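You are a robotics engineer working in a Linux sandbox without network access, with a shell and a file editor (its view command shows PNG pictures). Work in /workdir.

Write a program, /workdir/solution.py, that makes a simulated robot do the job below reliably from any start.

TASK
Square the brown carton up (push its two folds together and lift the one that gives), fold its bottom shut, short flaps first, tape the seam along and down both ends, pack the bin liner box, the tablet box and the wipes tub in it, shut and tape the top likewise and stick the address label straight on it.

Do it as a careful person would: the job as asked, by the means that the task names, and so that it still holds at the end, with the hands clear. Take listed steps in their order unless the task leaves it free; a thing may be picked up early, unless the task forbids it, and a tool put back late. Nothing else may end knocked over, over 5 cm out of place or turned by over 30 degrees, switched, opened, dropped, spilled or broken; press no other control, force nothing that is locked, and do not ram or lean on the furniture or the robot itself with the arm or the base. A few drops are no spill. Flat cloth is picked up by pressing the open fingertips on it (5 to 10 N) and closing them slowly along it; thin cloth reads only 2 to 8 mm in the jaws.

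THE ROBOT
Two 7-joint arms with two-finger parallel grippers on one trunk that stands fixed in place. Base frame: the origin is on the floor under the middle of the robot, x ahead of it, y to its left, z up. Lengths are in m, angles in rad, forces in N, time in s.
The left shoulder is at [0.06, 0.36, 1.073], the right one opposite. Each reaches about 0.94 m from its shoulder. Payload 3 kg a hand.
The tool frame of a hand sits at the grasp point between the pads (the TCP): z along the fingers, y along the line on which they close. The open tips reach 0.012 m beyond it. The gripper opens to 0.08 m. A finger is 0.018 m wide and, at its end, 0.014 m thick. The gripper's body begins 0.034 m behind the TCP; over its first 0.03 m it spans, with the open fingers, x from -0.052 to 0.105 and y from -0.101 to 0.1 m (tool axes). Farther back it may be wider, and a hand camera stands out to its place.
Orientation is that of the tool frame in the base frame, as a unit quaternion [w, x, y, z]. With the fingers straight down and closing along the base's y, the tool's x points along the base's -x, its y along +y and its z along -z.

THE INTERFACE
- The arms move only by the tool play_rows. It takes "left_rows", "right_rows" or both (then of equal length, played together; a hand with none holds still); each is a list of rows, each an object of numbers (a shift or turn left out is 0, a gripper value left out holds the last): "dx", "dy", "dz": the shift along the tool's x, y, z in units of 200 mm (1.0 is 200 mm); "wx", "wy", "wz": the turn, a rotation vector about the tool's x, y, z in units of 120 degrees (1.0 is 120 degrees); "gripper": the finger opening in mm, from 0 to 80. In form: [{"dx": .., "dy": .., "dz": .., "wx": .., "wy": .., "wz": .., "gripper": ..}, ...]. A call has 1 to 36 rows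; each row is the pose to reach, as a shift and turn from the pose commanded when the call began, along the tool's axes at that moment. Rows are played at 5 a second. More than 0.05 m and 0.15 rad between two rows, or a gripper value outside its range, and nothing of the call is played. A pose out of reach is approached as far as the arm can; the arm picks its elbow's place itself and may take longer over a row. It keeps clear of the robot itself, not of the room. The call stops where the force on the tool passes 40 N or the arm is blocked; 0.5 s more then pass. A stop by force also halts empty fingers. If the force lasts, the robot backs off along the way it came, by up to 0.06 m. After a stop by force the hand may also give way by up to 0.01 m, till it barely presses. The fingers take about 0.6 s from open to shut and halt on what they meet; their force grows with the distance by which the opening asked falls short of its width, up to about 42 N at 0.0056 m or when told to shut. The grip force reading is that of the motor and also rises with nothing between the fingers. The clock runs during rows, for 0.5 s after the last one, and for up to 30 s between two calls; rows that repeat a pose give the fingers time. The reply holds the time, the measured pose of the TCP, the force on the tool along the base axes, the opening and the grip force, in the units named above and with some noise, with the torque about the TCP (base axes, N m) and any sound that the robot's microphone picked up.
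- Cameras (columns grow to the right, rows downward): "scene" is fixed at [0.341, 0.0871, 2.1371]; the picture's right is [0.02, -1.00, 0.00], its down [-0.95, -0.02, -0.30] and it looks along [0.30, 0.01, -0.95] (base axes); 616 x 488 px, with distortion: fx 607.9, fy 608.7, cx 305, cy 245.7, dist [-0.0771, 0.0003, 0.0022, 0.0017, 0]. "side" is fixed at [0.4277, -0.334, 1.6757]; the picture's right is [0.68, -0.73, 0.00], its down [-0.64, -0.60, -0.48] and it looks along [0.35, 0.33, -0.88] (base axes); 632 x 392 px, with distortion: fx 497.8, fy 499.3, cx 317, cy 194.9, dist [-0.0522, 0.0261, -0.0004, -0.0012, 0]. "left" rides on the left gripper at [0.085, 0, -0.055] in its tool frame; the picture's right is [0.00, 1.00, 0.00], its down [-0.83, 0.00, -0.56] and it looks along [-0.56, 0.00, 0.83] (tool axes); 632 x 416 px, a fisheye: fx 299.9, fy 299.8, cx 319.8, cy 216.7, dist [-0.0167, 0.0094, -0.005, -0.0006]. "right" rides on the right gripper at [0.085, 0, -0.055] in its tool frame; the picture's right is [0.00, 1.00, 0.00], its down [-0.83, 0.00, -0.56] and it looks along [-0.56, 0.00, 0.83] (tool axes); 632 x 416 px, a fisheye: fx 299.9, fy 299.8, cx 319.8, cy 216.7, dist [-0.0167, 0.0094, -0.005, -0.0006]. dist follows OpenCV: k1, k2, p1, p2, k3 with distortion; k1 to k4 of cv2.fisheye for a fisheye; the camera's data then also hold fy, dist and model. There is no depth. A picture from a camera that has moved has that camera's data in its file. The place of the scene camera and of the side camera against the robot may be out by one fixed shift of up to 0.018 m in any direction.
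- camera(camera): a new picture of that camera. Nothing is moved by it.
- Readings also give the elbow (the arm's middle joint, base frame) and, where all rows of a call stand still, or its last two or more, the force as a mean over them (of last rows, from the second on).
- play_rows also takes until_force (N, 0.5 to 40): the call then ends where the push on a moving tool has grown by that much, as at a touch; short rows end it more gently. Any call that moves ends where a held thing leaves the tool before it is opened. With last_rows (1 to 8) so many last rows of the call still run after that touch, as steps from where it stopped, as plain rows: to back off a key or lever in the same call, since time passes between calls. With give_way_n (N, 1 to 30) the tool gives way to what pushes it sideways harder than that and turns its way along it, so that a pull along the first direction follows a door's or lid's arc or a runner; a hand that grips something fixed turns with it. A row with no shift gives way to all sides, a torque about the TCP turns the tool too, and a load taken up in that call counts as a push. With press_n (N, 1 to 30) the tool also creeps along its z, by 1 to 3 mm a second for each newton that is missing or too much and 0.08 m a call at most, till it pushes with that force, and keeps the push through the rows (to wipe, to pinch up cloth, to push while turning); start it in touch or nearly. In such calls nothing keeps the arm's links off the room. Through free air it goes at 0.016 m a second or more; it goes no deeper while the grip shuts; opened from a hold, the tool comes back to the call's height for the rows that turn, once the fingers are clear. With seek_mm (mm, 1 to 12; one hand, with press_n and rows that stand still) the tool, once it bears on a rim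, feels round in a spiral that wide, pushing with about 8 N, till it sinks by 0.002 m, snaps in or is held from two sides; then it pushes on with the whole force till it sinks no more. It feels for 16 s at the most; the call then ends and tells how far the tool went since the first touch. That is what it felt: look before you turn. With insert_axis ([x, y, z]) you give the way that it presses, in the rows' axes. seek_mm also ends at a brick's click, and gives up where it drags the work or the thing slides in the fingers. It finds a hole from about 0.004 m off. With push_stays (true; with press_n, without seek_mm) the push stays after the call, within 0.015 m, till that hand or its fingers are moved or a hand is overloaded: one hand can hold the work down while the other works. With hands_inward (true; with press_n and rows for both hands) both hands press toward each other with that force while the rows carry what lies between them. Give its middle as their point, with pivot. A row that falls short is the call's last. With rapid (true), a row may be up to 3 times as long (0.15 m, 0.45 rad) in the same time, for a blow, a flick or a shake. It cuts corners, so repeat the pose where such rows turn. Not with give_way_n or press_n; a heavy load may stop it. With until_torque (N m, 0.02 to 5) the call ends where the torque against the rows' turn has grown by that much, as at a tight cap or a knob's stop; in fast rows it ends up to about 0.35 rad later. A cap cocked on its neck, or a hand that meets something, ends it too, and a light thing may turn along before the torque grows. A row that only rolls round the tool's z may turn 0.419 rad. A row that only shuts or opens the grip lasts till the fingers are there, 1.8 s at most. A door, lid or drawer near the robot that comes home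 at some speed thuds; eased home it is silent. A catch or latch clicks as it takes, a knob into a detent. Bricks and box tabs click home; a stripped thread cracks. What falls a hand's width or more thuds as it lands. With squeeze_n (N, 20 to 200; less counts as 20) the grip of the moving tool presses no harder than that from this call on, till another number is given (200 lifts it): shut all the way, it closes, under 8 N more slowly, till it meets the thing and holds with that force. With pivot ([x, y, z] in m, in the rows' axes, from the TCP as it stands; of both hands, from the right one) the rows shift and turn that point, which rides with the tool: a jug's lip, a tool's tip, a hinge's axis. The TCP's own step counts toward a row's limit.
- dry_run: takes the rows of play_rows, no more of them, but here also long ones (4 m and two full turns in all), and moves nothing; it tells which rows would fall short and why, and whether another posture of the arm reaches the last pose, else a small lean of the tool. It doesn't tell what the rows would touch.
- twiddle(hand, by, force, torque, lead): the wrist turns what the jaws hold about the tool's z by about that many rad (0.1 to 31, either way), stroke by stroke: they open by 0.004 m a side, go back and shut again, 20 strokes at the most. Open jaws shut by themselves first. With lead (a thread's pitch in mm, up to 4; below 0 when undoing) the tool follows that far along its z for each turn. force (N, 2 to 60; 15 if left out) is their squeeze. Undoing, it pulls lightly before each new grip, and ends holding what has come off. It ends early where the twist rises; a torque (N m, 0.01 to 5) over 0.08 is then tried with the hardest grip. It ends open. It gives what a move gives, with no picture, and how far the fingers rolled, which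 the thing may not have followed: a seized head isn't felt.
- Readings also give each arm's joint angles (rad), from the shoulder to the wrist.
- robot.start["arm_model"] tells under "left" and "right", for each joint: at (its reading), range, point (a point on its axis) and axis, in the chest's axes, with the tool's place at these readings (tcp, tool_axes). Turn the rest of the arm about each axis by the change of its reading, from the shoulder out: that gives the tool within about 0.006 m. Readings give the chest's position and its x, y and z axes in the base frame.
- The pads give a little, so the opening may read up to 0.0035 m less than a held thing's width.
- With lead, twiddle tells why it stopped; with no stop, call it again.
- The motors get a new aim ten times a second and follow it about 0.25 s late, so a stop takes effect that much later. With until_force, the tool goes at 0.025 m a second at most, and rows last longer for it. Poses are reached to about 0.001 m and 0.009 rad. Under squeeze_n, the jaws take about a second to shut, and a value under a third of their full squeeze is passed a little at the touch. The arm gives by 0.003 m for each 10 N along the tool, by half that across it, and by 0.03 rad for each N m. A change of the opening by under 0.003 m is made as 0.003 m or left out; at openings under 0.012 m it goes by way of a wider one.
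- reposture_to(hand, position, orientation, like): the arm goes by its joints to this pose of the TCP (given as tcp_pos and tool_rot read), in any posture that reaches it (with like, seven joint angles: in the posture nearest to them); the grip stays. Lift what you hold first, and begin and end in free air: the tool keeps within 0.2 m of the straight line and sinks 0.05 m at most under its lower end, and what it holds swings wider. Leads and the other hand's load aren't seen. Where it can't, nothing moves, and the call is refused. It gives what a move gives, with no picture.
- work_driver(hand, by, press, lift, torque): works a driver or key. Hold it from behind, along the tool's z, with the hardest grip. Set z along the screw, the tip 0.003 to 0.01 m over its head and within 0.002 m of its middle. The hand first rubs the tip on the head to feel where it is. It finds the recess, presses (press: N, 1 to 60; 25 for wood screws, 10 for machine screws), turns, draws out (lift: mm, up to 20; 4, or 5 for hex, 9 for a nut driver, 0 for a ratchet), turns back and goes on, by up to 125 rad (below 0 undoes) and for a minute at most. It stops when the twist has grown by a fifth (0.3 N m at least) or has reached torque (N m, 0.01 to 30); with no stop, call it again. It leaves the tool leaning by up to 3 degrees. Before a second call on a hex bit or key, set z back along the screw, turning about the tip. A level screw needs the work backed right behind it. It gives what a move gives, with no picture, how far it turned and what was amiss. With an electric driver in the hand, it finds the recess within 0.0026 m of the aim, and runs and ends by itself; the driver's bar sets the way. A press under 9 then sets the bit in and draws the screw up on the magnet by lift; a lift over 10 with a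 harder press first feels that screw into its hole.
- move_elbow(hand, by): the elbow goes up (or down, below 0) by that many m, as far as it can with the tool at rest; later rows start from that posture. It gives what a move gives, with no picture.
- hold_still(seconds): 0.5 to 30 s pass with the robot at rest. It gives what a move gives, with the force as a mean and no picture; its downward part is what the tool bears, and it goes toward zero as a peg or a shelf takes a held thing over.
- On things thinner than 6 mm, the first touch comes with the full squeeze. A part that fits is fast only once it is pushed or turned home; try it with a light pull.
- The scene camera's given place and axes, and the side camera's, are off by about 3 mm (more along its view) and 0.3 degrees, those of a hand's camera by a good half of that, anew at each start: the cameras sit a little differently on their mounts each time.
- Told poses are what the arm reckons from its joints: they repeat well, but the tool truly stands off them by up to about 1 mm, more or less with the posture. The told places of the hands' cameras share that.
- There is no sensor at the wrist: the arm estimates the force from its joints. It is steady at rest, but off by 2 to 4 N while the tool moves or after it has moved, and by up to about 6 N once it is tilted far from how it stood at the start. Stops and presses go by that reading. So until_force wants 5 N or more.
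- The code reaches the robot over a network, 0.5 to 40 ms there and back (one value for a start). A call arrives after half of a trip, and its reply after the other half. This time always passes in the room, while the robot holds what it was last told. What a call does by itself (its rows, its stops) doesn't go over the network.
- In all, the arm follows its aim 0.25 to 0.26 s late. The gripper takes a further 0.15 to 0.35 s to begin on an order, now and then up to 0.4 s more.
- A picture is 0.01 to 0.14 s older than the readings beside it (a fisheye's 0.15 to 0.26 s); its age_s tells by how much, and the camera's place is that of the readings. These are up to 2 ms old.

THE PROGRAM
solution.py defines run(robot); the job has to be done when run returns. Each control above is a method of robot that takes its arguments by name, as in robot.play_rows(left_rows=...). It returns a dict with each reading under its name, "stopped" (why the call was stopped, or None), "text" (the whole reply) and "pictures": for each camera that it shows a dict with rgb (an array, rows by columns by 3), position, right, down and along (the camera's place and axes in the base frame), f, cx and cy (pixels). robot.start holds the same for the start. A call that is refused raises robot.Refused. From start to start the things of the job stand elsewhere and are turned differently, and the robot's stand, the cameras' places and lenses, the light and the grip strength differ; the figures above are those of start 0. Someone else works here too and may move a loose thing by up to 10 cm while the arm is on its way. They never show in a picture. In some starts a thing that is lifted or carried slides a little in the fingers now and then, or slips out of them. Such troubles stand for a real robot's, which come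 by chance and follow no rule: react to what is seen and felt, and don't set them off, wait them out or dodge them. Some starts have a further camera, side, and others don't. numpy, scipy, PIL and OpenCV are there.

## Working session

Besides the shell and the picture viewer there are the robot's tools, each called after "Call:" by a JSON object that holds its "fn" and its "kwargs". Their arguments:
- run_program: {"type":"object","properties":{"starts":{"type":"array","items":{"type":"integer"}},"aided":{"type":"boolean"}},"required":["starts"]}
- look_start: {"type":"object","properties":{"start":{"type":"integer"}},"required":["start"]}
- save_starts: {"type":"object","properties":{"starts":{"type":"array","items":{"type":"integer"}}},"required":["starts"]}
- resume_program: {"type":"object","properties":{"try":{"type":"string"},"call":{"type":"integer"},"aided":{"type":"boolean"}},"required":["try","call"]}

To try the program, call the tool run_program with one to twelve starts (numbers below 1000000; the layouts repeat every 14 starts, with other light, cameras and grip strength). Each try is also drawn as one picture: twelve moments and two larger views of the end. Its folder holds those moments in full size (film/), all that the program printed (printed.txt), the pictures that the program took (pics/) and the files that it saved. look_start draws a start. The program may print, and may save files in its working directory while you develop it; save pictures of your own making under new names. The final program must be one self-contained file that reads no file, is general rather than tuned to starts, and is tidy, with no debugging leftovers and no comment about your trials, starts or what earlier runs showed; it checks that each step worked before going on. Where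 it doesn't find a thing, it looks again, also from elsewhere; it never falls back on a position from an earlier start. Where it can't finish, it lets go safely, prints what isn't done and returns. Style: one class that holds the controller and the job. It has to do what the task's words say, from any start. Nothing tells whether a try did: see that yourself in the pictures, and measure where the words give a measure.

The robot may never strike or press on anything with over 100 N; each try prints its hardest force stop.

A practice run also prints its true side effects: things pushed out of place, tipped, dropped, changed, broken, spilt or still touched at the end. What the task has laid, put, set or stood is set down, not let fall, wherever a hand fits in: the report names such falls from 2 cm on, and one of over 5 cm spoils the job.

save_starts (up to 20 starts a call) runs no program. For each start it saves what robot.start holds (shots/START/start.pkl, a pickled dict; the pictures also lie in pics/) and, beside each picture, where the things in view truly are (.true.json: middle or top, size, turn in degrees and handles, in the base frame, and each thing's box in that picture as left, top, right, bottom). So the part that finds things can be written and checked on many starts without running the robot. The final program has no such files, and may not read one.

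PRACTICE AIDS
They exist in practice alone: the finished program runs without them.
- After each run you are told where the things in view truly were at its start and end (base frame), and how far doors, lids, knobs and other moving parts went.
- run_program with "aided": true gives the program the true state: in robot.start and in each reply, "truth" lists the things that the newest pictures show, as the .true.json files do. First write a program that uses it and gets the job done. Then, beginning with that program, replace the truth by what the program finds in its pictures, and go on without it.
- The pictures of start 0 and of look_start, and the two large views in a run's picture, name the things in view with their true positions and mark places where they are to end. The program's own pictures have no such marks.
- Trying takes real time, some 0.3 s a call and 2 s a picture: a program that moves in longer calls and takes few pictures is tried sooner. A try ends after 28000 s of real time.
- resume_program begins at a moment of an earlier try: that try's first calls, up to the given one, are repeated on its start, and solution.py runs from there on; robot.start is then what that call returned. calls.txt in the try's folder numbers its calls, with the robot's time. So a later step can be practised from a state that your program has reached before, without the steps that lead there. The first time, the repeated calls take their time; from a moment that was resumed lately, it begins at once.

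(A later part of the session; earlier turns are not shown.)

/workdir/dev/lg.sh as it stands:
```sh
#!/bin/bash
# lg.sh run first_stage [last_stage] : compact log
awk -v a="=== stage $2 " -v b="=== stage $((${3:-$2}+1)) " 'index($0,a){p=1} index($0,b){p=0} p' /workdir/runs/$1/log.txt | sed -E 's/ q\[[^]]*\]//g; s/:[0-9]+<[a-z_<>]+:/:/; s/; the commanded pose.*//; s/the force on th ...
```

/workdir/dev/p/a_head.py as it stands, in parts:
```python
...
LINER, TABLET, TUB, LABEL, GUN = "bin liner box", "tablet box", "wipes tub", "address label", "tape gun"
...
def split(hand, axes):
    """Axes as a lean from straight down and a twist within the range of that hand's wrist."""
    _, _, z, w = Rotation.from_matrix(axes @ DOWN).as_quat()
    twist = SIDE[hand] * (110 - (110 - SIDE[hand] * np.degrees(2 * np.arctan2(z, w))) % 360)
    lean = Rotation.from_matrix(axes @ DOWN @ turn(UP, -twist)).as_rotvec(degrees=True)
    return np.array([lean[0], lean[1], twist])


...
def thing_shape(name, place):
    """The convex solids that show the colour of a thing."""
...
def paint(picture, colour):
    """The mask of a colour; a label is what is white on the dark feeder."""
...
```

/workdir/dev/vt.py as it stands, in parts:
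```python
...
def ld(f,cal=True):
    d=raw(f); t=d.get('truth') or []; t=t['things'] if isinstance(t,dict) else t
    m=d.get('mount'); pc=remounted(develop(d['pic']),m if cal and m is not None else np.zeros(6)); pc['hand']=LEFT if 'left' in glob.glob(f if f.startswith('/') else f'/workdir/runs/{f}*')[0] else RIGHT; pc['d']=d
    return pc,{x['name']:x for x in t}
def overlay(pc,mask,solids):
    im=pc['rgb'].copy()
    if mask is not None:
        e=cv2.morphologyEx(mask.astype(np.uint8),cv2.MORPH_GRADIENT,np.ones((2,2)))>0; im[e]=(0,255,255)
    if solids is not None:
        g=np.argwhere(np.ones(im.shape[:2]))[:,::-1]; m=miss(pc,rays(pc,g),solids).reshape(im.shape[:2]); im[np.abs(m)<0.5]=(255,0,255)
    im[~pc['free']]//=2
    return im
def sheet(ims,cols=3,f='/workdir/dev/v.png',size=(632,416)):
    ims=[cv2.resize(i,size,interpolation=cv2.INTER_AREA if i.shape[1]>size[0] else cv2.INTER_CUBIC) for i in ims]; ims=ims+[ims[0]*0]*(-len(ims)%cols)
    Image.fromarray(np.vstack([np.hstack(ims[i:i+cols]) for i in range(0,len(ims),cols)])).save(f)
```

Call:
{"fn": "run_program", "kwargs": {"starts": [33,34,36], "aided": true}}

```text
start 33: the program ran to its end; ended at 563 s after 236 calls; force stops 0; side effects: none; picture: runs/049_start33/film.png
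truly, at the start (base frame, m): brown carton middle [0.705, 0.005, 0.752], turned -93.0 degrees; bin liner box middle [0.695, 0.293, 0.772], turned 153.0 degrees; brown carton inside top [0.661, 0.008, 0.828], turned -93.0 degrees; tablet box middle [0.928, 0.144, 0.775], turned 61.0 degrees; wipes tub middle [0.607, 0.204, 0.785], turned -92.0 degrees; address label middle [0.857, 0.331, 0.825], turned -60.0 degrees; brown carton back wall middle [0.697, -0.145, 0.761], turned to 178.0 degrees (shut 90.0, open 0.0); brown carton back bottom flap middle [0.608, -0.14, 0.761], turned to 0.0 degrees (shut 90.0, open 0.0); brown carton right wall middle [0.695, -0.18, 0.754], turned to 2.0 degrees (shut 90.0, open 0.0); brown carton right bottom flap middle [0.61, -0.175, 0.754], turned to -0.0 degrees (shut 90.0, open 0.0); brown carton back top flap middle [0.786, -0.15, 0.761], turned to 0.0 degrees (shut 90.0, open 0.0); brown carton right top flap middle [0.78, -0.184, 0.754], turned to -0.0 degrees (shut 90.0, open 0.0); brown carton left bottom flap middle [0.623, 0.045, 0.758], turned to 0.0 degrees (shut 90.0, open 0.0); brown carton front bottom flap middle [0.617, 0.01, 0.752], turned to 0.0 degrees (shut 90.0, open 0.0); brown carton left wall middle [0.707, 0.04, 0.758], turned to 2.0 degrees (shut 90.0, open 0.0); brown carton front top flap middle [0.794, 0.0, 0.752], turned to 0.0 degrees (shut 90.0, open 0.0)
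truly, at the end (base frame, m): brown carton middle [0.66, -0.138, 0.802], turned 179.0 degrees; bin liner box middle [0.613, -0.073, 0.78], turned -90.0 degrees; brown carton inside top [0.661, -0.061, 0.758], turned 179.0 degrees; tablet box middle [0.928, 0.144, 0.775], turned 61.0 degrees; wipes tub middle [0.601, 0.41, 0.785], turned -93.0 degrees; address label middle [0.857, 0.331, 0.825], turned -60.0 degrees; brown carton back top flap middle [0.66, 0.042, 0.881], turned to -43.3 degrees (shut 90.0, open 0.0); brown carton back wall middle [0.659, 0.016, 0.802], turned to 91.1 degrees (shut 90.0, open 0.0); brown carton left top flap middle [0.771, -0.062, 0.887], turned to 0.6 degrees (shut 90.0, open 0.0); brown carton right top flap middle [0.548, -0.06, 0.887], turned to 0.0 degrees (shut 90.0, open 0.0); brown carton front top flap middle [0.66, -0.164, 0.881], turned to -43.1 degrees (shut 90.0, open 0.0); red tape gun middle [0.759, -0.415, 0.779], turned 24.0 degrees; brown carton left wall middle [0.772, -0.062, 0.802], turned to 88.9 degrees (shut 90.0, open 0.0); brown carton right wall middle [0.548, -0.059, 0.802], turned to 88.9 degrees (shut 90.0, open 0.0); brown carton back bottom flap middle [0.659, -0.022, 0.752], turned to 90.1 degrees (shut 90.0, open 0.0); label feeder middle [0.88, 0.344, 0.787], turned -60.0 degrees
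truly, parts that move: brown carton back wall turns from 90 (shut) to 0 (open) degrees: 178 at the start, 45.4 to 178 on the way, 91.1 at the end; brown carton back bottom flap turns from 90 (shut) to 0 (open) degrees: 0 at the start, -74.8 to 90.3 on the way, 90.1 at the end; brown carton right wall turns from 90 (shut) to 0 (open) degrees: 2 at the start, 2 to 134.6 on the way, 88.9 at the end; brown carton right bottom flap turns from 90 (shut) to 0 (open) degrees: -0 at the start, -0 to 107.1 on the way, 89.8 at the end; brown carton back top flap turns from 90 (shut) to 0 (open) degrees: 0 at the start, -75.4 to 8.3 on the way, -43.3 at the end; brown carton right top flap turns from 90 (shut) to 0 (open) degrees: -0 at the start, -0 to -0 on the way, 0 at the end; brown carton left bottom flap turns from 90 (shut) to 0 (open) degrees: 0 at the start, 0 to 108.8 on the way, 89.8 at the end; brown carton front bottom flap turns from 90 (shut) to 0 (open) degrees: 0 at the start, -74.9 to 90.3 on the way, 90.1 at the end
trouble in packing the goods : there is no room to take the tablet box
trouble in packing the goods : there is no room to take the tablet box
trouble in packing the goods : there is no room to take the tablet box
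Given up because there is no room to take the tablet box. Not done: packing the goods; folding the short top flaps; folding the long top flaps; taping the top; sticking the label on

start 34: the program ran to its end; ended at 819 s after 320 calls; force stops 4, the hardest at 44 N; side effects: none; picture: runs/049_start34/film.png
truly, at the start (base frame, m): brown carton middle [0.646, 0.1, 0.752], turned -79.0 degrees; bin liner box middle [0.703, 0.341, 0.772], turned 162.0 degrees; brown carton inside top [0.603, 0.092, 0.828], turned -79.0 degrees; tablet box middle [0.812, 0.156, 0.775], turned -143.0 degrees; wipes tub middle [0.591, 0.268, 0.785], turned -71.0 degrees; address label middle [0.832, 0.295, 0.825], turned -81.0 degrees; brown carton back bottom flap middle [0.587, -0.063, 0.761], turned to 0.0 degrees (shut 90.0, open 0.0); brown carton right bottom flap middle [0.597, -0.097, 0.754], turned to -0.0 degrees (shut 90.0, open 0.0); brown carton front bottom flap middle [0.559, 0.084, 0.752], turned to 0.0 degrees (shut 90.0, open 0.0); brown carton back wall middle [0.674, -0.047, 0.761], turned to 178.0 degrees (shut 90.0, open 0.0); brown carton left bottom flap middle [0.556, 0.119, 0.758], turned to 0.0 degrees (shut 90.0, open 0.0); brown carton right wall middle [0.681, -0.082, 0.754], turned to 2.0 degrees (shut 90.0, open 0.0); brown carton left wall middle [0.64, 0.135, 0.758], turned to 2.0 degrees (shut 90.0, open 0.0); brown carton back top flap middle [0.762, -0.03, 0.761], turned to 0.0 degrees (shut 90.0, open 0.0); brown carton right top flap middle [0.764, -0.066, 0.754], turned to -0.0 degrees (shut 90.0, open 0.0); brown carton front top flap middle [0.734, 0.117, 0.752], turned to 0.0 degrees (shut 90.0, open 0.0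)
truly, at the end (base frame, m): brown carton middle [0.665, -0.165, 0.802], turned -178.0 degrees; bin liner box middle [0.608, -0.1, 0.78], turned 92.0 degrees; brown carton inside top [0.662, -0.088, 0.758], turned -178.0 degrees; tablet box middle [0.674, -0.115, 0.78], turned 92.0 degrees; wipes tub middle [0.589, 0.268, 0.785], turned -71.0 degrees; address label middle [0.832, 0.295, 0.825], turned -81.0 degrees; label feeder middle [0.857, 0.299, 0.787], turned -81.0 degrees; brown carton back top flap middle [0.658, -0.049, 0.853], turned to 90.1 degrees (shut 90.0, open 0.0); brown carton back wall middle [0.657, -0.011, 0.802], turned to 91.5 degrees (shut 90.0, open 0.0); brown carton front top flap middle [0.663, -0.127, 0.853], turned to 90.1 degrees (shut 90.0, open 0.0); brown carton left top flap middle [0.734, -0.087, 0.849], turned to 89.8 degrees (shut 90.0, open 0.0); brown carton right top flap middle [0.587, -0.089, 0.849], turned to 89.8 degrees (shut 90.0, open 0.0)
truly, parts that move: brown carton back bottom flap turns from 90 (shut) to 0 (open) degrees: 0 at the start, -74.1 to 90.3 on the way, 90 at the end; brown carton right bottom flap turns from 90 (shut) to 0 (open) degrees: -0 at the start, -0 to 107.6 on the way, 89.7 at the end; brown carton front bottom flap turns from 90 (shut) to 0 (open) degrees: 0 at the start, -74.9 to 90.2 on the way, 90 at the end; brown carton back wall turns from 90 (shut) to 0 (open) degrees: 178 at the start, 45.2 to 178 on the way, 91.5 at the end; brown carton left bottom flap turns from 90 (shut) to 0 (open) degrees: 0 at the start, 0 to 107.8 on the way, 89.7 at the end; brown carton right wall turns from 90 (shut) to 0 (open) degrees: 2 at the start, 2 to 134.8 on the way, 88.5 at the end; brown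 carton left wall turns from 90 (shut) to 0 (open) degrees: 2 at the start, 2 to 134.8 on the way, 88.5 at the end; brown carton back top flap turns from 90 (shut) to 0 (open) degrees: 0 at the start, -74.6 to 90.3 on the way, 90.1 at the end
trouble in folding the short top flaps : the arm was stopped: stopped in row 17 (right hand): the force on the tool passed its limit at 44 N (the readi
trouble in sticking the label on : the arm was stopped: stopped in row 21 (left hand): the force on the tool passed its limit at 40 N (the readin
trouble in sticking the label on : the arm was stopped: stopped in row 21 (left hand): the force on the tool passed its limit at 40 N (the readin
trouble in sticking the label on : the arm was stopped: stopped in row 21 (left hand): the force on the tool passed its limit at 40 N (the readin
Given up because the arm was stopped: stopped in row 21 (left hand): the force on the tool passed its limit at 40 N (the readings are from after the stop); the commanded pose is now the measured one. Not done: sticking the label on

start 36: the program ran to its end; ended at 581 s after 261 calls; force stops 1, the hardest at 40 N; side effects: none; picture: runs/049_start36/film.png
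truly, at the start (base frame, m): brown carton middle [0.653, 0.034, 0.752], turned -91.0 degrees; bin liner box middle [0.627, 0.339, 0.772], turned -10.0 degrees; brown carton inside top [0.608, 0.035, 0.828], turned -91.0 degrees; tablet box middle [0.71, 0.444, 0.775], turned -8.0 degrees; wipes tub middle [0.618, 0.255, 0.785], turned -163.0 degrees; address label middle [0.791, 0.294, 0.825], turned -88.0 degrees; brown carton back bottom flap middle [0.562, -0.114, 0.761], turned to 0.0 degrees (shut 90.0, open 0.0); brown carton back wall middle [0.65, -0.115, 0.761], turned to 178.0 degrees (shut 90.0, open 0.0); brown carton back top flap middle [0.739, -0.117, 0.761], turned to 0.0 degrees (shut 90.0, open 0.0); brown carton front bottom flap middle [0.564, 0.036, 0.752], turned to 0.0 degrees (shut 90.0, open 0.0); brown carton left bottom flap middle [0.568, 0.071, 0.758], turned to 0.0 degrees (shut 90.0, open 0.0); brown carton left wall middle [0.653, 0.07, 0.758], turned to 2.0 degrees (shut 90.0, open 0.0); brown carton front top flap middle [0.741, 0.033, 0.752], turned to 0.0 degrees (shut 90.0, open 0.0); brown carton left top flap middle [0.738, 0.068, 0.758], turned to 0.0 degrees (shut 90.0, open 0.0); label feeder middle [0.817, 0.295, 0.787], turned -88.0 degrees
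truly, at the end (base frame, m): brown carton middle [0.73, -0.082, 0.876], turned 16.0 degrees; bin liner box middle [0.627, 0.339, 0.772], turned -10.0 degrees; brown carton inside top [0.709, -0.008, 0.921], turned 16.0 degrees; tablet box middle [0.71, 0.444, 0.775], turned -8.0 degrees; wipes tub middle [0.811, 0.425, 0.785], turned -163.0 degrees; address label middle [0.791, 0.294, 0.825], turned -88.0 degrees; brown carton left bottom flap middle [0.641, -0.028, 0.923], turned to 89.7 degrees (shut 90.0, open 0.0); brown carton front bottom flap middle [0.72, -0.045, 0.927], turned to 89.9 degrees (shut 90.0, open 0.0); brown carton left wall middle [0.604, -0.037, 0.876], turned to 87.9 degrees (shut 90.0, open 0.0); brown carton back bottom flap middle [0.704, 0.031, 0.928], turned to 89.4 degrees (shut 90.0, open 0.0); brown carton back wall middle [0.693, 0.068, 0.876], turned to 92.1 degrees (shut 90.0, open 0.0); brown carton right bottom flap middle [0.782, 0.014, 0.923], turned to 89.7 degrees (shut 90.0, open 0.0); brown carton left top flap middle [0.604, -0.037, 0.792], turned to -0.0 degrees (shut 90.0, open 0.0); red tape gun middle [0.796, -0.368, 0.779], turned -45.0 degrees; brown carton right wall middle [0.819, 0.023, 0.876], turned to 87.9 degrees (shut 90.0, open 0.0); brown carton front top flap middle [0.73, -0.081, 0.788], turned to 1.1 degrees (shut 90.0, open 0.0)
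truly, parts that move: brown carton back bottom flap turns from 90 (shut) to 0 (open) degrees: 0 at the start, -74.6 to 90.3 on the way, 89.4 at the end; brown carton back wall turns from 90 (shut) to 0 (open) degrees: 178 at the start, 45.7 to 178 on the way, 92.1 at the end; brown carton back top flap turns from 90 (shut) to 0 (open) degrees: 0 at the start, 0 to 10.7 on the way, 0.5 at the end; brown carton front bottom flap turns from 90 (shut) to 0 (open) degrees: 0 at the start, -74.4 to 90.3 on the way, 89.9 at the end; brown carton left bottom flap turns from 90 (shut) to 0 (open) degrees: 0 at the start, 0 to 107.9 on the way, 89.7 at the end; brown carton left wall turns from 90 (shut) to 0 (open) degrees: 2 at the start, 2 to 134.3 on the way, 87.9 at the end; brown carton front top flap turns from 90 (shut) to 0 (open) degrees: 0 at the start, 0 to 4 on the way, 1.1 at the end; brown carton left top flap turns from 90 (shut) to 0 (open) degrees: 0 at the start, 0 to 0 on the way, -0 at the end
trouble in making room : the wipes tub can't be picked up
trouble in making room : the wipes tub can't be picked up
trouble in taping the bottom : the arm was stopped: stopped in row 10 (right hand): the force on the tool passed its limit at 40 N (the readi
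trouble in taping the bottom : the tape doesn't take
trouble in taping the bottom : the tape doesn't take
Given up because the tape doesn't take. Not done: taping the bottom; turning the carton upright; setting it straight again; opening the long top flaps; packing the goods; folding the short top flaps; folding the long top flaps; taping the top; sticking the label on
```

```bash
cd /workdir; dev/lg.sh 049_start36 1 | cut -c1-200 | head -48
```

```text
=== stage 1 making room after call 13
14 t26 travel:641  |l [615 254 886] F[-1.1 -1.8 -1.8] w80.0 g0 T[0.29 -0.02 0.05]
   SPOT wipes tub False [0.6152 0.2544 0.    ] sc 0.60 err [-2.8 -0.6] -17.0 z0.785 tilt 0
16 t29 travel:559  |l [600 320 1100] F[0.6 -1.1 -1.2] w80.0 g0 T[0.22 -0.05 0.11]
   SPOT wipes tub True [0.6154 0.2543 0.    ] sc 0.83 err [-2.6 -0.7] -17.0 z0.785 tilt 0
18 t32 travel:641  |l [615 254 887] F[-0.5 -0.9 -0.5] w80.0 g0 T[0.23 0.00 0.00]
   SPOT wipes tub False [0.6154 0.2543 0.    ] sc 0.58 err [-2.6 -0.7] -17.0 z0.785 tilt 0
20 t34 travel:559  |l [599 320 1100] F[0.2 -0.7 -0.4] w80.0 g0 T[0.09 0.06 0.00]
   SPOT wipes tub True [0.6151 0.2541 0.    ] sc 0.78 err [-2.9 -0.9] -17.0 z0.785 tilt 0
22 t37 travel:641  |l [615 254 886] F[-0.6 0.1 -1.4] w80.0 g0 T[0.08 -0.01 0.00]
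   SPOT wipes tub False [0.6151 0.2541 0.    ] sc 0.59 err [-2.9 -0.9] -17.0 z0.785 tilt 0
24 t39 travel:559  |l [600 321 1100] F[0.3 -1.2 -1.9] w80.0 g0 T[0.25 -0.01 0.07]
   SPOT wipes tub True [0.6154 0.2544 0.    ] sc 0.80 err [-2.6 -0.6] -17.0 z0.785 tilt 0
26 t42 travel:641  |l [615 254 886] F[-0.5 -0.6 -0.4] w80.0 g0 T[0.16 -0.08 -0.04]
   SPOT wipes tub False [0.6154 0.2544 0.    ] sc 0.58 err [-2.6 -0.6] -17.0 z0.785 tilt 0
28 t44 travel:559  |l [600 321 1100] F[0.4 -1.3 -1.0] w80.0 g0 T[0.33 0.02 -0.02]
   SPOT wipes tub True [0.6155 0.2542 0.    ] sc 0.83 err [-2.5 -0.8] -17.0 z0.785 tilt 0
30 t47 travel:641  |l [616 253 886] F[-0.2 -0.5 -0.4] w80.0 g0 T[0.16 -0.03 0.01]
   SPOT wipes tub False [0.6155 0.2542 0.    ] sc 0.58 err [-2.5 -0.8] -17.0 z0.785 tilt 0
32 t50 travel:559  |l [600 321 1100] F[0.0 -1.2 -0.7] w80.0 g0 T[0.18 0.07 0.04]
   SPOT wipes tub True [0.6156 0.2546 0.    ] sc 0.82 err [-2.4 -0.4] -17.0 z0.785 tilt 0
!!! TROUBLE the wipes tub can't be picked up
34 t51 jaws:469  |l [600 321 1100] F[0.0 -1.1 -0.7] w80.0 g0 T[0.18 0.06 0.04]
35 t51 jaws:469  |r [599 -321 1099] F[0.3 2.5 1.2] w80.0 g0 T[-0.07 0.10 -0.21]
36 t53 attempt:1158  |l [593 320 1150] F[-0.9 -1.6 -1.6] w80.0 g0 T[0.36 -0.22 0.02] |r [592 -321 1148] F[0.4 0.5 -1.0] w80.0 g0 T[0.14 0.04 -0.23]
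37 t54 attempt:1158  |l [593 320 1150] F[-1.2 -1.8 -1.3] w80.0 g0 T[0.37 -0.25 0.03] |r [592 -321 1148] F[0.7 0.7 -0.8] w80.0 g0 T[0.12 0.06 -0.23]
=== stage 1 making room after call 37
38 t57 travel:641  |l [616 253 886] F[-1.1 -0.3 0.7] w80.0 g0 T[0.14 -0.02 0.03]
   SPOT wipes tub False [0.6156 0.2546 0.    ] sc 0.56 err [-2.4 -0.4] -17.0 z0.785 tilt 0
40 t59 travel:559  |l [600 320 1100] F[-0.5 0.1 -2.0] w80.0 g0 T[0.07 -0.19 0.00]
   SPOT wipes tub True [0.6153 0.2543 0.    ] sc 0.85 err [-2.7 -0.7] -17.0 z0.785 tilt 0
42 t62 travel:641  |l [615 254 886] F[-0.8 -2.0 -0.7] w80.0 g0 T[0.27 -0.12 -0.01]
   SPOT wipes tub False [0.6153 0.2543 0.    ] sc 0.57 err [-2.7 -0.7] -17.0 z0.785 tilt 0
44 t64 travel:559  |l [601 320 1100] F[0.2 -0.6 -1.1] w80.0 g0 T[0.21 0.04 0.00]
   SPOT wipes tub True [0.6153 0.2545 0.    ] sc 0.78 err [-2.7 -0.5] -17.0 z0.785 tilt 0
46 t67 travel:641  |l [615 255 886] F[-0.1 0.2 -0.2] w80.0 g0 T[0.19 -0.01 0.11]
   SPOT wipes tub False [0.6153 0.2545 0.    ] sc 0.59 err [-2.7 -0.5] -17.0 z0.785 tilt 0
48 t70 travel:559  |l [600 320 1100] F[-0.5 -0.5 -0.8] w80.0 g0 T[0.16 -0.04 0.06]
   SPOT wipes tub True [0.6154 0.2543 0.    ] sc 0.83 err [-2.6 -0.7] -17.0 z0.785 tilt 0
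50 t72 travel:641  |l [616 254 886] F[-0.5 -1.0 -1.1] w80.0 g0 T[0.25 -0.08 0.17]
   SPOT wipes tub False [0.6154 0.2543 0.    ] sc 0.60 err [-2.6 -0.7] -17.0 z0.785 tilt 0
52 t75 travel:559  |l [600 320 1100] F[-0.3 -0.9 -1.4] w80.0 g0 T[0.26 -0.07 0.18]
   SPOT wipes tub True [0.6158 0.2545 0.    ] sc 0.79 err [-2.2 -0.5] -17.0 z0.785 tilt 0
54 t78 travel:641  |l [616 254 886] F[-0.3 -0.4 -0.4] w80.0 g0 T[0.20 -0.01 -0.06]
   SPOT wipes tub False [0.6158 0.2545 0.    ] sc 0.58 err [-2.2 -0.5] -17.0 z0.785 tilt 0
56 t80 travel:559  |l [601 320 1100] F[0.7 -1.3 -1.1] w80.0 g0 T[0.28 0.08 0.04]
   SPOT wipes tub True [0.6157 0.2544 0.    ] sc 0.80 err [-2.3 -0.6] -17.0 z0.785 tilt 0
!!! TROUBLE the wipes tub can't be picked up
```

```bash
cd /workdir; dev/lg.sh 049_start36 8 | cut -c1-220 | head -42
```

```text
=== stage 8 taping the bottom after call 178
179 t390 travel:1045  |l [587 -40 997] F[-0.2 -0.1 -2.0] w36.3 g0 T[0.22 -0.01 0.05] |r [782 -375 980] F[0.0 0.2 -0.8] w80.0 g0 T[0.02 0.01 -0.07]
180 t392 lay_strip:1089  |l [588 -40 941] F[-0.3 0.4 9.3] w35.5 g0 T[0.07 0.01 0.06]
181 t394 travel:1011  |r [783 -374 921] F[1.4 1.2 0.8] w80.0 g0 T[-0.01 0.20 -0.09]
   SPOT tape gun True [  0.726   -0.3611 -13.0755] sc 1.00 err [-1.0 1.9] -0.1 z0.779 tilt 0
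183 t396 take_gun:1047  |r [782 -374 840] F[0.5 0.8 0.9] w36.3 g0 T[-0.01 0.07 -0.02]
184 t399 take_gun:1047  |r [782 -375 779] F[0.7 1.3 3.3] w36.3 g0 T[-0.11 0.15 0.00]
185 t400 jaws:1017  |r [782 -375 780] F[0.7 1.2 3.4] w21.8 g29 T[-0.16 0.11 -0.08]
186 t402 take_gun:1047  |r [782 -375 809] F[-0.4 1.3 -3.2] w21.8 g29 T[-0.11 0.19 -0.23]
187 t404 take_gun:1047  |r [781 -374 1029] F[0.4 0.1 -4.7] w21.8 g29 T[0.04 0.36 -0.14]
188 t412 lay_strip:1089  |r [839 -33 1148] F[-3.0 0.7 -3.9] w21.8 g29 T[0.05 0.10 -0.96]
   HOLD True [58.0 2.5 -0.8] sc 1.00
190 t414 lay_strip:1089  |r [839 -34 1048] F[-1.6 0.3 -3.8] w21.8 g29 T[0.06 0.19 -0.55]
191 t416 run_roller:1053  |r [817 -36 1049] F[3.7 -0.3 -5.1] w22.2 g29 T[0.18 -0.80 -0.76]
192 t421 run_roller:1055  |r [765 -36 1119] F[-1.9 -0.3 4.1] w21.8 g29 T[0.11 0.27 -0.88]
     >> heard: rip, rip, rip, rip
193 t422 lay_strip:1089  |l [588 -39 966] F[-0.9 -0.5 -0.8] w36.3 g0 T[0.12 0.06 0.06]
194 t427 lay_strip:1089  |l [644 16 953] F[0.4 0.5 0.8] w0.0 g21 T[0.19 0.10 0.16]
195 t428 lay_strip:1089  |l [644 16 943] F[-3.3 1.5 15.4] w0.0 g21 T[0.19 0.01 0.19]
196 t433 run_roller:1062  |r [609 -39 1120] F[0.2 1.9 5.5] w21.8 g28 T[0.12 0.29 -0.71]
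     >> heard: rip, rip, rip
197 t436 run_roller:1063  |r [439 -44 1066] F[-2.2 0.0 1.7] w21.8 g29 T[0.28 -0.56 -0.77]
     >> heard: rip
198 t439 run_roller:1065  |r [368 -46 925] F[-13.3 -1.2 7.0] w27.7 g29 T[-0.06 -1.82 -1.25]
199 t442 run_roller:1066  |r [448 -43 1034] F[-3.9 1.4 -4.2] w23.0 g29 T[0.02 0.16 -0.94]
     >> stopped in row 10 (right hand): the force on the tool passed its limit at 40 N (the readings are from after the stop)
!!! TROUBLE the arm was stopped: stopped in row 10 (right hand): the force on the tool passed its limit at 40 N (the readings are from after the stop)
200 t449 put_gun_back:1163  |r [784 -374 884] F[0.1 2.9 -3.8] w21.8 g29 T[-0.13 0.18 -0.03]
     >> heard: snap
   HOLD True [58.0 3.1 -6.8] sc 1.00
202 t453 put_gun_back:1163  |r [782 -375 794] F[-0.1 0.3 -2.6] w21.8 g30 T[-0.02 0.29 0.06]
203 t455 put_gun_back:1163  |r [783 -374 779] F[2.5 1.6 -1.3] w21.8 g29 T[0.02 0.56 -0.08]
     >> stopped in row 6 (right hand): touch
204 t456 jaws:469  |r [783 -374 779] F[2.0 1.9 0.5] w35.9 g0 T[0.01 0.22 -0.04]
205 t457 put_gun_back:1163  |r [783 -375 880] F[1.3 2.4 -0.6] w35.9 g0 T[-0.09 0.09 -0.22]
206 t458 jaws:469  |l [650 20 944] F[-0.2 0.1 1.6] w16.0 g0 T[0.24 0.13 0.21]
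207 t460 jaws:469  |r [783 -375 879] F[1.2 1.9 -0.7] w51.9 g0 T[-0.03 0.09 -0.21]
208 t461 attempt:1158  |l [648 56 979] F[0.0 -0.6 -0.9] w16.0 g0 T[0.15 0.04 0.11] |r [777 -373 929] F[0.7 1.7 0.6] w51.9 g0 T[-0.08 0.06 -0.13]
209 t463 attempt:1158  |l [648 56 1079] F[-0.3 0.4 -1.1] w16.0 g0 T[-0.06 0.10 0.04] |r [776 -373 1079] F[1.0 2.6 -0.2] w51.9 g0 T[-0.22 0.21 -0.21]
=== stage 8 taping the bottom after call 209
210 t468 travel:1045  |l [587 -40 998] F[0.0 -0.5 -0.6] w35.9 g0 T[0.20 0.06 0.03] |r [782 -374 980] F[0.8 1.1 0.1] w51.9 g0 T[-0.15 0.09 -0.06]
211 t470 lay_strip:1089  |l [587 -41 937] F[-2.7 -0.1 2.9] w35.9 g0 T[0.29 -0.09 0.04]
```

```bash
cd /workdir; for s in 33 34; do dev/lg.sh 049_start$s 8 | grep -E "run_roller|>>|TAPED|FIT|HOLD" | cut -c1-150; done;  dev/lg.sh 049_start34 15 | grep -E "run_roller|>>|TAPED|FIT|HOLD" | cut -c1-150; dev/lg.sh 049_start36 7 | tail -2;  cd dev; python3 - <<'E'
from vt import *
ims=[]
for f in ['049_start36/c015','049_start36/c017']:
    pc,T=ld(f); m=paint(pc,'tub'); pl=np.r_[T[TUB]['centre'][:2],0]
    ims.append(overlay(pc,m,thing_shape(TUB,pl)))
import re
for run,pat in (('049_start34','is_packed'),):
    for l in open(f'/workdir/runs/{run}/log.txt'):
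        if ' pic ' in l and pat in l: last=l
    print(last); pc,T=ld(f'{run}/c{int(last.split()[0]):03d}'); ims.append(overlay(pc,paint(pc,'yellow'),None))
sheet(ims)
E
```

```text
   HOLD True [58.0 -0.6 -0.2] sc 1.00
128 t336 run_roller:1053  |r [819 -59 1049] F[6.2 -1.5 -4.9] w22.0 g28 T[0.36 -0.81 0.45]
129 t341 run_roller:1055  |r [766 -58 1118] F[2.5 -2.1 0.7] w22.0 g28 T[0.62 -0.03 0.40]
     >> heard: rip, rip, rip, rip
133 t352 run_roller:1062  |r [611 -57 1117] F[1.8 -1.5 4.9] w22.0 g28 T[0.38 0.18 0.24]
     >> heard: rip, rip, rip
134 t356 run_roller:1063  |r [442 -56 1066] F[2.0 -1.2 0.2] w22.0 g28 T[0.52 -0.64 0.20]
     >> heard: rip
135 t359 run_roller:1065  |r [372 -57 922] F[-3.7 -1.4 -4.9] w22.0 g28 T[0.40 0.42 0.16]
     >> heard: rip, rip
136 t362 run_roller:1066  |r [453 -56 1025] F[-2.9 -1.5 -4.6] w22.0 g28 T[0.38 0.80 0.33]
     >> heard: snap
137 t363 run_roller:1067  |r [409 -56 1025] F[0.9 -2.3 -5.2] w22.0 g28 T[0.36 0.06 0.17]
   HOLD True [58.0 -0.3 -0.7] sc 1.00
     >> stopped in row 5 (right hand): touch
   FIT ('[667.8 -61.1]', '[0.6 -1.3 90.0 90.0 90.0 90.0]') sc 0.90
   TAPED True [0.50 0.89 0.87 0.46]
   TAPED True [0.44 0.73 0.72 0.43]
   TAPED True [0.53 0.72 0.66 0.52]
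   TAPED True [0.45 0.61 0.67 0.43]
   HOLD True [58.0 1.2 -0.4] sc 1.00
125 t330 run_roller:1053  |r [815 -88 1049] F[6.2 4.7 -2.9] w22.3 g25 T[0.07 -0.41 0.37]
126 t335 run_roller:1055  |r [763 -88 1118] F[3.7 3.3 4.2] w22.0 g25 T[0.07 0.52 0.50]
     >> heard: rip, rip, rip, rip
130 t347 run_roller:1062  |r [609 -91 1118] F[4.1 2.4 6.0] w22.0 g25 T[0.00 0.47 0.63]
     >> heard: rip, rip, rip
131 t350 run_roller:1063  |r [439 -95 1066] F[1.7 3.8 1.5] w22.0 g25 T[0.11 -0.10 0.33]
     >> heard: rip
132 t354 run_roller:1065  |r [370 -97 922] F[-3.7 2.5 -1.8] w22.0 g25 T[-0.04 0.74 0.24]
     >> heard: rip, rip
133 t356 run_roller:1066  |r [450 -94 1025] F[-3.3 3.9 -1.8] w22.0 g25 T[-0.20 1.02 0.21]
     >> heard: snap
134 t358 run_roller:1067  |r [406 -96 1025] F[2.3 2.8 -4.6] w22.0 g25 T[0.15 0.47 0.39]
   HOLD True [58.0 1.2 -1.4] sc 1.00
     >> stopped in row 6 (right hand): touch
   FIT ('[665.7 -87.7]', '[2.1 -2.6 90.0 90.0 90.0 90.0]') sc 0.86
   TAPED True [0.47 0.87 0.86 0.44]
   TAPED True [0.45 0.74 0.73 0.45]
   TAPED True [0.53 0.72 0.67 0.51]
   TAPED True [0.43 0.60 0.65 0.41]
   HOLD True [58.0 0.3 -0.7] sc 1.00
273 t709 run_roller:1053  |r [811 -86 983] F[4.5 4.0 -1.8] w22.3 g25 T[0.07 -0.39 0.30]
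     >> heard: rip
274 t714 run_roller:1055  |r [759 -87 1043] F[1.4 4.7 4.6] w22.0 g25 T[0.03 0.50 0.29]
     >> heard: rip, rip, rip
278 t726 run_roller:1062  |r [604 -91 1043] F[4.2 2.6 5.3] w22.0 g25 T[0.09 0.53 0.54]
     >> heard: rip, rip, rip
279 t729 run_roller:1063  |r [434 -97 993] F[1.8 4.9 5.3] w22.0 g25 T[-0.17 -0.16 0.46]
280 t732 run_roller:1065  |r [364 -98 858] F[-3.8 3.4 -1.1] w22.0 g25 T[-0.13 0.85 0.45]
     >> heard: rip, rip
281 t735 run_roller:1066  |r [446 -96 960] F[-3.4 2.3 -3.3] w22.3 g25 T[-0.16 1.01 0.24]
     >> heard: snap, rip, snap
282 t737 run_roller:1067  |r [402 -97 960] F[-0.3 4.8 -2.6] w22.3 g25 T[0.02 0.68 0.27]
   HOLD True [58.0 0.6 -2.3] sc 1.00
     >> stopped in row 6 (right hand): touch
   FIT ('[659.9 -88.9]', '[2.1 0.8 90.0 90.0 90.0 90.0]') sc 0.93
   TAPED True [0.47 0.87 0.87 0.43]
   TAPED True [0.45 0.73 0.73 0.44]
   TAPED True [0.53 0.75 0.71 0.53]
   TAPED True [0.44 0.59 0.65 0.41]
   FIT ('[665.4 -37.8]', '[1.6 -2.8 53.3 53.0 90.0 90.0]') sc 0.85
   TRUE front [0.666, -0.113, 0.876] yaw 1.0 tilt 90 inside [0.665, -0.036, 0.921] bB=52.8 fB=51.4 lB=88.6 rB=88.6 bT=1.6 bW=92.0 lW=88.0 rW=88.0
222 pic left is_packed:697<pack_goods:724
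```

View /workdir/dev/v.png

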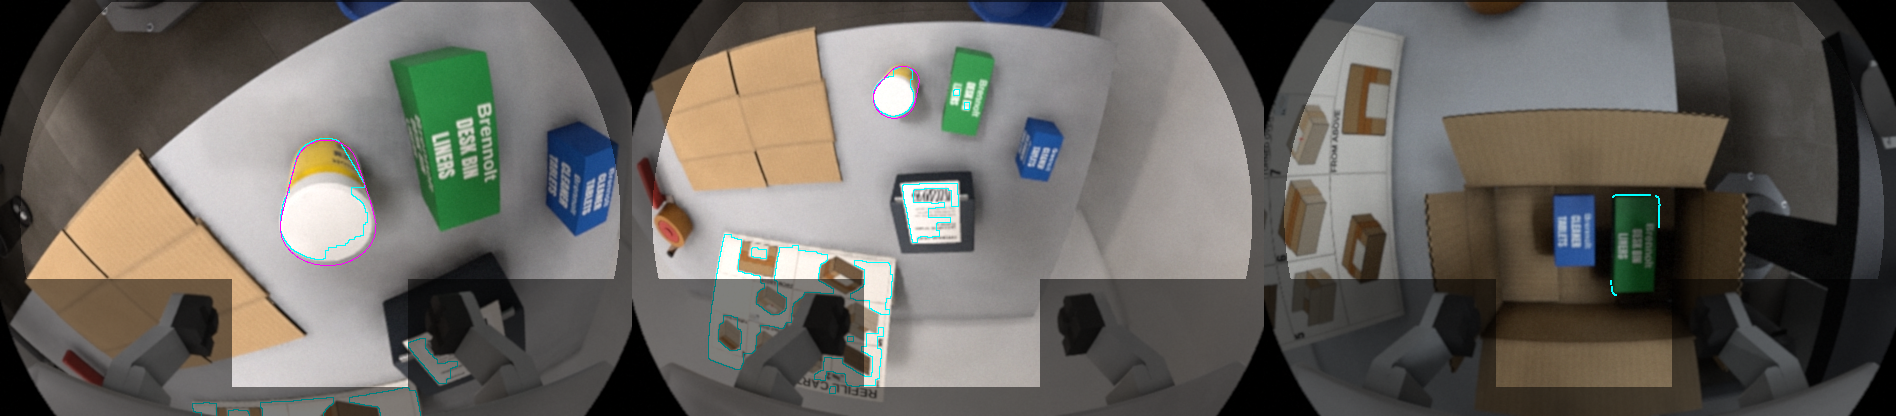

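```bash
cd /workdir; ls runs/049_start36/film | tr '\n' ' '; for s in 33 34 36; do echo; dev/lg.sh 049_start$s 7 | tail -2; dev/lg.sh 049_start$s 8 | grep -E "^[0-9]+ t[0-9]+ lay_strip.*\|l" | head -5 | cut -c1-120;  dev/lg.sh 049_start$s 8 | grep -A1 FIT | head -2; done; grep -E "^(19[6-9]) " runs/049_start36/log.txt | cut -c1-200; grep -E "^(13[3-6]) " runs/049_start33/log.txt | cut -c1-200; grep CAL runs/049_start3*/log.txt
```

```text
00_0s.png 01_32s.png 02_53s.png 03_80s.png 04_103s.png 05_129s.png 06_165s.png 07_231s.png 08_288s.png 09_390s.png 10_490s.png 11_581s.png 
   FIT ('[667.4 -58.8]', '[-0.2 -1.2 52.3 51.4 90.0 90.0]') sc 0.95
   TRUE front [0.667, -0.134, 0.876] yaw 0.0 tilt 90 inside [0.666, -0.057, 0.921] bB=52.5 fB=51.5 lB=87.9 rB=88.0 bT=1.9 bW=91.2 lW=88.8 rW=88.8
116 t309 lay_strip:1089  |l [590 -59 941] F[0.7 0.0 12.0] w34.6 g0 T[-0.04 0.13 0.11]
130 t342 lay_strip:1089  |l [589 -58 965] F[1.3 -0.3 0.0] w35.3 g0 T[-0.07 0.12 0.00]
131 t347 lay_strip:1089  |l [647 -5 953] F[-0.9 0.8 2.3] w0.0 g22 T[0.01 -0.04 0.18]
132 t348 lay_strip:1089  |l [648 -5 944] F[-3.4 0.2 15.8] w0.0 g22 T[-0.11 0.03 0.23]
138 t364 lay_strip:1089  |l [648 26 997] F[0.1 -0.3 1.4] w0.0 g22 T[-0.03 -0.04 0.03]
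   FIT ('[667.8 -61.1]', '[0.6 -1.3 90.0 90.0 90.0 90.0]') sc 0.90
   TRUE front [0.668, -0.137, 0.876] yaw 1.0 tilt 90 inside [0.667, -0.06, 0.921] bB=90.3 fB=90.2 lB=90.0 rB=90.0 bT=1.2 fT=1.3 bW=91.2 lW=88.8 rW=88.8

   FIT ('[665.0 -90.6]', '[1.0 -1.6 52.5 51.4 90.0 90.0]') sc 0.81
   TRUE front [0.666, -0.166, 0.876] yaw 1.0 tilt 90 inside [0.664, -0.089, 0.921] bB=52.6 fB=51.3 lB=88.1 rB=88.2 bT=1.9 bW=91.4 lW=88.6 rW=88.6
113 t305 lay_strip:1089  |l [587 -92 941] F[2.0 1.1 8.0] w35.1 g0 T[-0.15 0.12 0.10]
127 t336 lay_strip:1089  |l [586 -92 966] F[1.9 -0.7 -0.5] w36.2 g0 T[0.02 0.29 -0.10]
128 t341 lay_strip:1089  |l [644 -36 953] F[-0.3 -0.5 0.3] w0.0 g18 T[0.11 -0.05 0.23]
129 t342 lay_strip:1089  |l [644 -37 944] F[-0.5 0.2 13.7] w0.0 g18 T[0.09 0.09 0.20]
135 t359 lay_strip:1089  |l [643 -7 997] F[0.4 -0.7 0.7] w0.0 g18 T[0.24 -0.05 0.10]
   FIT ('[665.7 -87.7]', '[2.1 -2.6 90.0 90.0 90.0 90.0]') sc 0.86
   TRUE front [0.666, -0.164, 0.876] yaw 2.0 tilt 90 inside [0.664, -0.087, 0.921] bB=90.3 fB=90.2 lB=90.0 rB=90.0 fT=1.1 bW=91.5 lW=88.5 rW=88.5

   FIT ('[665.4 -37.8]', '[1.6 -2.8 53.3 53.0 90.0 90.0]') sc 0.85
   TRUE front [0.666, -0.113, 0.876] yaw 1.0 tilt 90 inside [0.665, -0.036, 0.921] bB=52.8 fB=51.4 lB=88.6 rB=88.6 bT=1.6 bW=92.0 lW=88.0 rW=88.0
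180 t392 lay_strip:1089  |l [588 -40 941] F[-0.3 0.4 9.3] w35.5 g0 T[0.07 0.01 0.06]
193 t422 lay_strip:1089  |l [588 -39 966] F[-0.9 -0.5 -0.8] w36.3 g0 T[0.12 0.06 0.06]
194 t427 lay_strip:1089  |l [644 16 953] F[0.4 0.5 0.8] w0.0 g21 T[0.19 0.10 0.16]
195 t428 lay_strip:1089  |l [644 16 943] F[-3.3 1.5 15.4] w0.0 g21 T[0.19 0.01 0.19]
211 t470 lay_strip:1089  |l [587 -41 937] F[-2.7 -0.1 2.9] w35.9 g0 T[0.29 -0.09 0.04]
196 t433 run_roller:1036<lay_strip:1062  |r [609 -39 1120] F[0.2 1.9 5.5] w21.8 g28 T[0.12 0.29 -0.71] q[0.7 0.3 -0.5 2.0 1.8 1.5 0.9]
197 t436 run_roller:1036<lay_strip:1063  |r [439 -44 1066] F[-2.2 0.0 1.7] w21.8 g29 T[0.28 -0.56 -0.77] q[0.7 -0.1 -0.4 2.6 1.8 1.3 -0.4]
198 t439 run_roller:1036<lay_strip:1065  |r [368 -46 925] F[-13.3 -1.2 7.0] w27.7 g29 T[-0.06 -1.82 -1.25] q[0.8 0.2 -0.4 2.7 1.9 1.6 -1.3]
199 t442 run_roller:1036<lay_strip:1066  |r [448 -43 1034] F[-3.9 1.4 -4.2] w23.0 g29 T[0.02 0.16 -0.94] q[0.7 0.0 -0.4 2.6 1.8 1.4 -0.3]
133 t352 run_roller:1036<lay_strip:1062  |r [611 -57 1117] F[1.8 -1.5 4.9] w22.0 g28 T[0.38 0.18 0.24] q[0.6 0.2 -0.4 2.1 1.8 1.5 0.9]
134 t356 run_roller:1036<lay_strip:1063  |r [442 -56 1066] F[2.0 -1.2 0.2] w22.0 g28 T[0.52 -0.64 0.20] q[0.7 -0.1 -0.4 2.6 1.8 1.4 -0.4]
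135 t359 run_roller:1036<lay_strip:1065  |r [372 -57 922] F[-3.7 -1.4 -4.9] w22.0 g28 T[0.40 0.42 0.16] q[0.7 0.2 -0.4 2.7 1.9 1.6 -1.2]
136 t362 run_roller:1036<lay_strip:1066  |r [453 -56 1025] F[-2.9 -1.5 -4.6] w22.0 g28 T[0.38 0.80 0.33] q[0.7 0.0 -0.4 2.6 1.8 1.4 -0.2]
runs/049_start33/log.txt:   CAL True [  0.7019  -0.071  -93.5791   2.1558] ['[0.04 0.11 -0.06 -0.73 -0.34 0.08]', '[0.12 -0.02 -0.11 0.44 -1.17 3.05]']
runs/049_start34/log.txt:   CAL True [  0.6604   0.027  -79.1911   2.1283] ['[0.33 0.04 0.06 1.08 -0.98 0.42]', '[-0.02 -0.13 0.21 0.57 -0.87 1.02]']
runs/049_start36/log.txt:   CAL True [  0.6503  -0.0401 -90.9443   2.2875] ['[0.24 -0.07 0.06 0.06 -1.95 -2.04]', '[0.27 -0.04 -0.03 2.27 -0.26 -1.50]']
```

```bash
cd /workdir; grep -E "SPOT tape|HOLD" runs/049_start36/log.txt runs/049_start34/log.txt | cut -c1-150; cd dev; python3 - <<'E'
from vt import *
ims=[]
for run,pat in (('049_start33','seam_is_taped'),('049_start34','seam_is_taped')):
    ls=[l for l in open(f'/workdir/runs/{run}/log.txt') if ' pic right' in l and l.split()[3].startswith(pat)]
    for l in ls[-2:]:
        pc,T=ld(f'{run}/c{int(l.split()[0]):03d}'); ims.append(pc['rgb'])
for n in (189,201):
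    pc,T=ld(f'049_start36/c{n}'); ims.append(pc['rgb']); print({k:(v['centre'],v['yaw'],v.get('handles')) for k,v in T.items() if k in('red tape gun','brown carton')})
sheet(ims)
E
```

```text
runs/049_start36/log.txt:   SPOT tape gun True [  0.7259  -0.3616 -12.828 ] sc 0.99 err [-1.1 1.4] 0.2 z0.779 tilt 0
runs/049_start36/log.txt:   SPOT tape gun True [  0.726   -0.3611 -13.0755] sc 1.00 err [-1.0 1.9] -0.1 z0.779 tilt 0
runs/049_start36/log.txt:   HOLD True [58.0 2.5 -0.8] sc 1.00
runs/049_start36/log.txt:   HOLD True [58.0 3.1 -6.8] sc 1.00
runs/049_start36/log.txt:   SPOT tape gun True [  0.7267  -0.359  -12.8584] sc 1.00 err [-1.3 2.0] 0.1 z0.779 tilt 0
runs/049_start36/log.txt:   HOLD True [58.0 2.8 -0.3] sc 1.00
runs/049_start36/log.txt:   HOLD False [58.0 2.8 -0.3] sc 0.07
runs/049_start36/log.txt:   SPOT tape gun True [  0.7184  -0.3372 -28.4203] sc 0.97 err [-0.6 1.8] 0.6 z0.779 tilt 0
runs/049_start36/log.txt:   SPOT tape gun True [  0.7184  -0.3367 -28.5991] sc 0.99 err [-0.6 2.3] 0.4 z0.779 tilt 0
runs/049_start36/log.txt:   HOLD True [58.0 2.1 -0.5] sc 1.00
runs/049_start36/log.txt:   HOLD False [58.0 2.1 -0.5] sc 0.26
runs/049_start34/log.txt:   SPOT tape gun True [ 0.6495 -0.5082  6.0919] sc 1.00 err [1.5 0.8] 1.1 z0.779 tilt 0
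runs/049_start34/log.txt:   SPOT tape gun True [ 0.6486 -0.5081  4.8729] sc 0.99 err [0.6 0.9] -0.1 z0.779 tilt 0
runs/049_start34/log.txt:   HOLD True [58.0 1.2 -0.4] sc 1.00
runs/049_start34/log.txt:   HOLD True [58.0 1.2 -1.4] sc 1.00
runs/049_start34/log.txt:   SPOT tape gun True [ 0.6505 -0.5067  4.8421] sc 1.00 err [0.5 0.3] -0.2 z0.779 tilt 0
runs/049_start34/log.txt:   HOLD True [58.0 0.3 -0.7] sc 1.00
runs/049_start34/log.txt:   HOLD True [58.0 0.6 -2.3] sc 1.00
{'brown carton': ([0.666, -0.113, 0.876], 1.0, None), 'red tape gun': ([0.857, -0.031, 1.11], 26.0, [[0.839, -0.032, 1.204]])}
{'brown carton': ([0.734, -0.083, 0.876], 16.0, None), 'red tape gun': ([0.823, -0.366, 0.882], -13.0, [[0.728, -0.362, 0.888]])}
```

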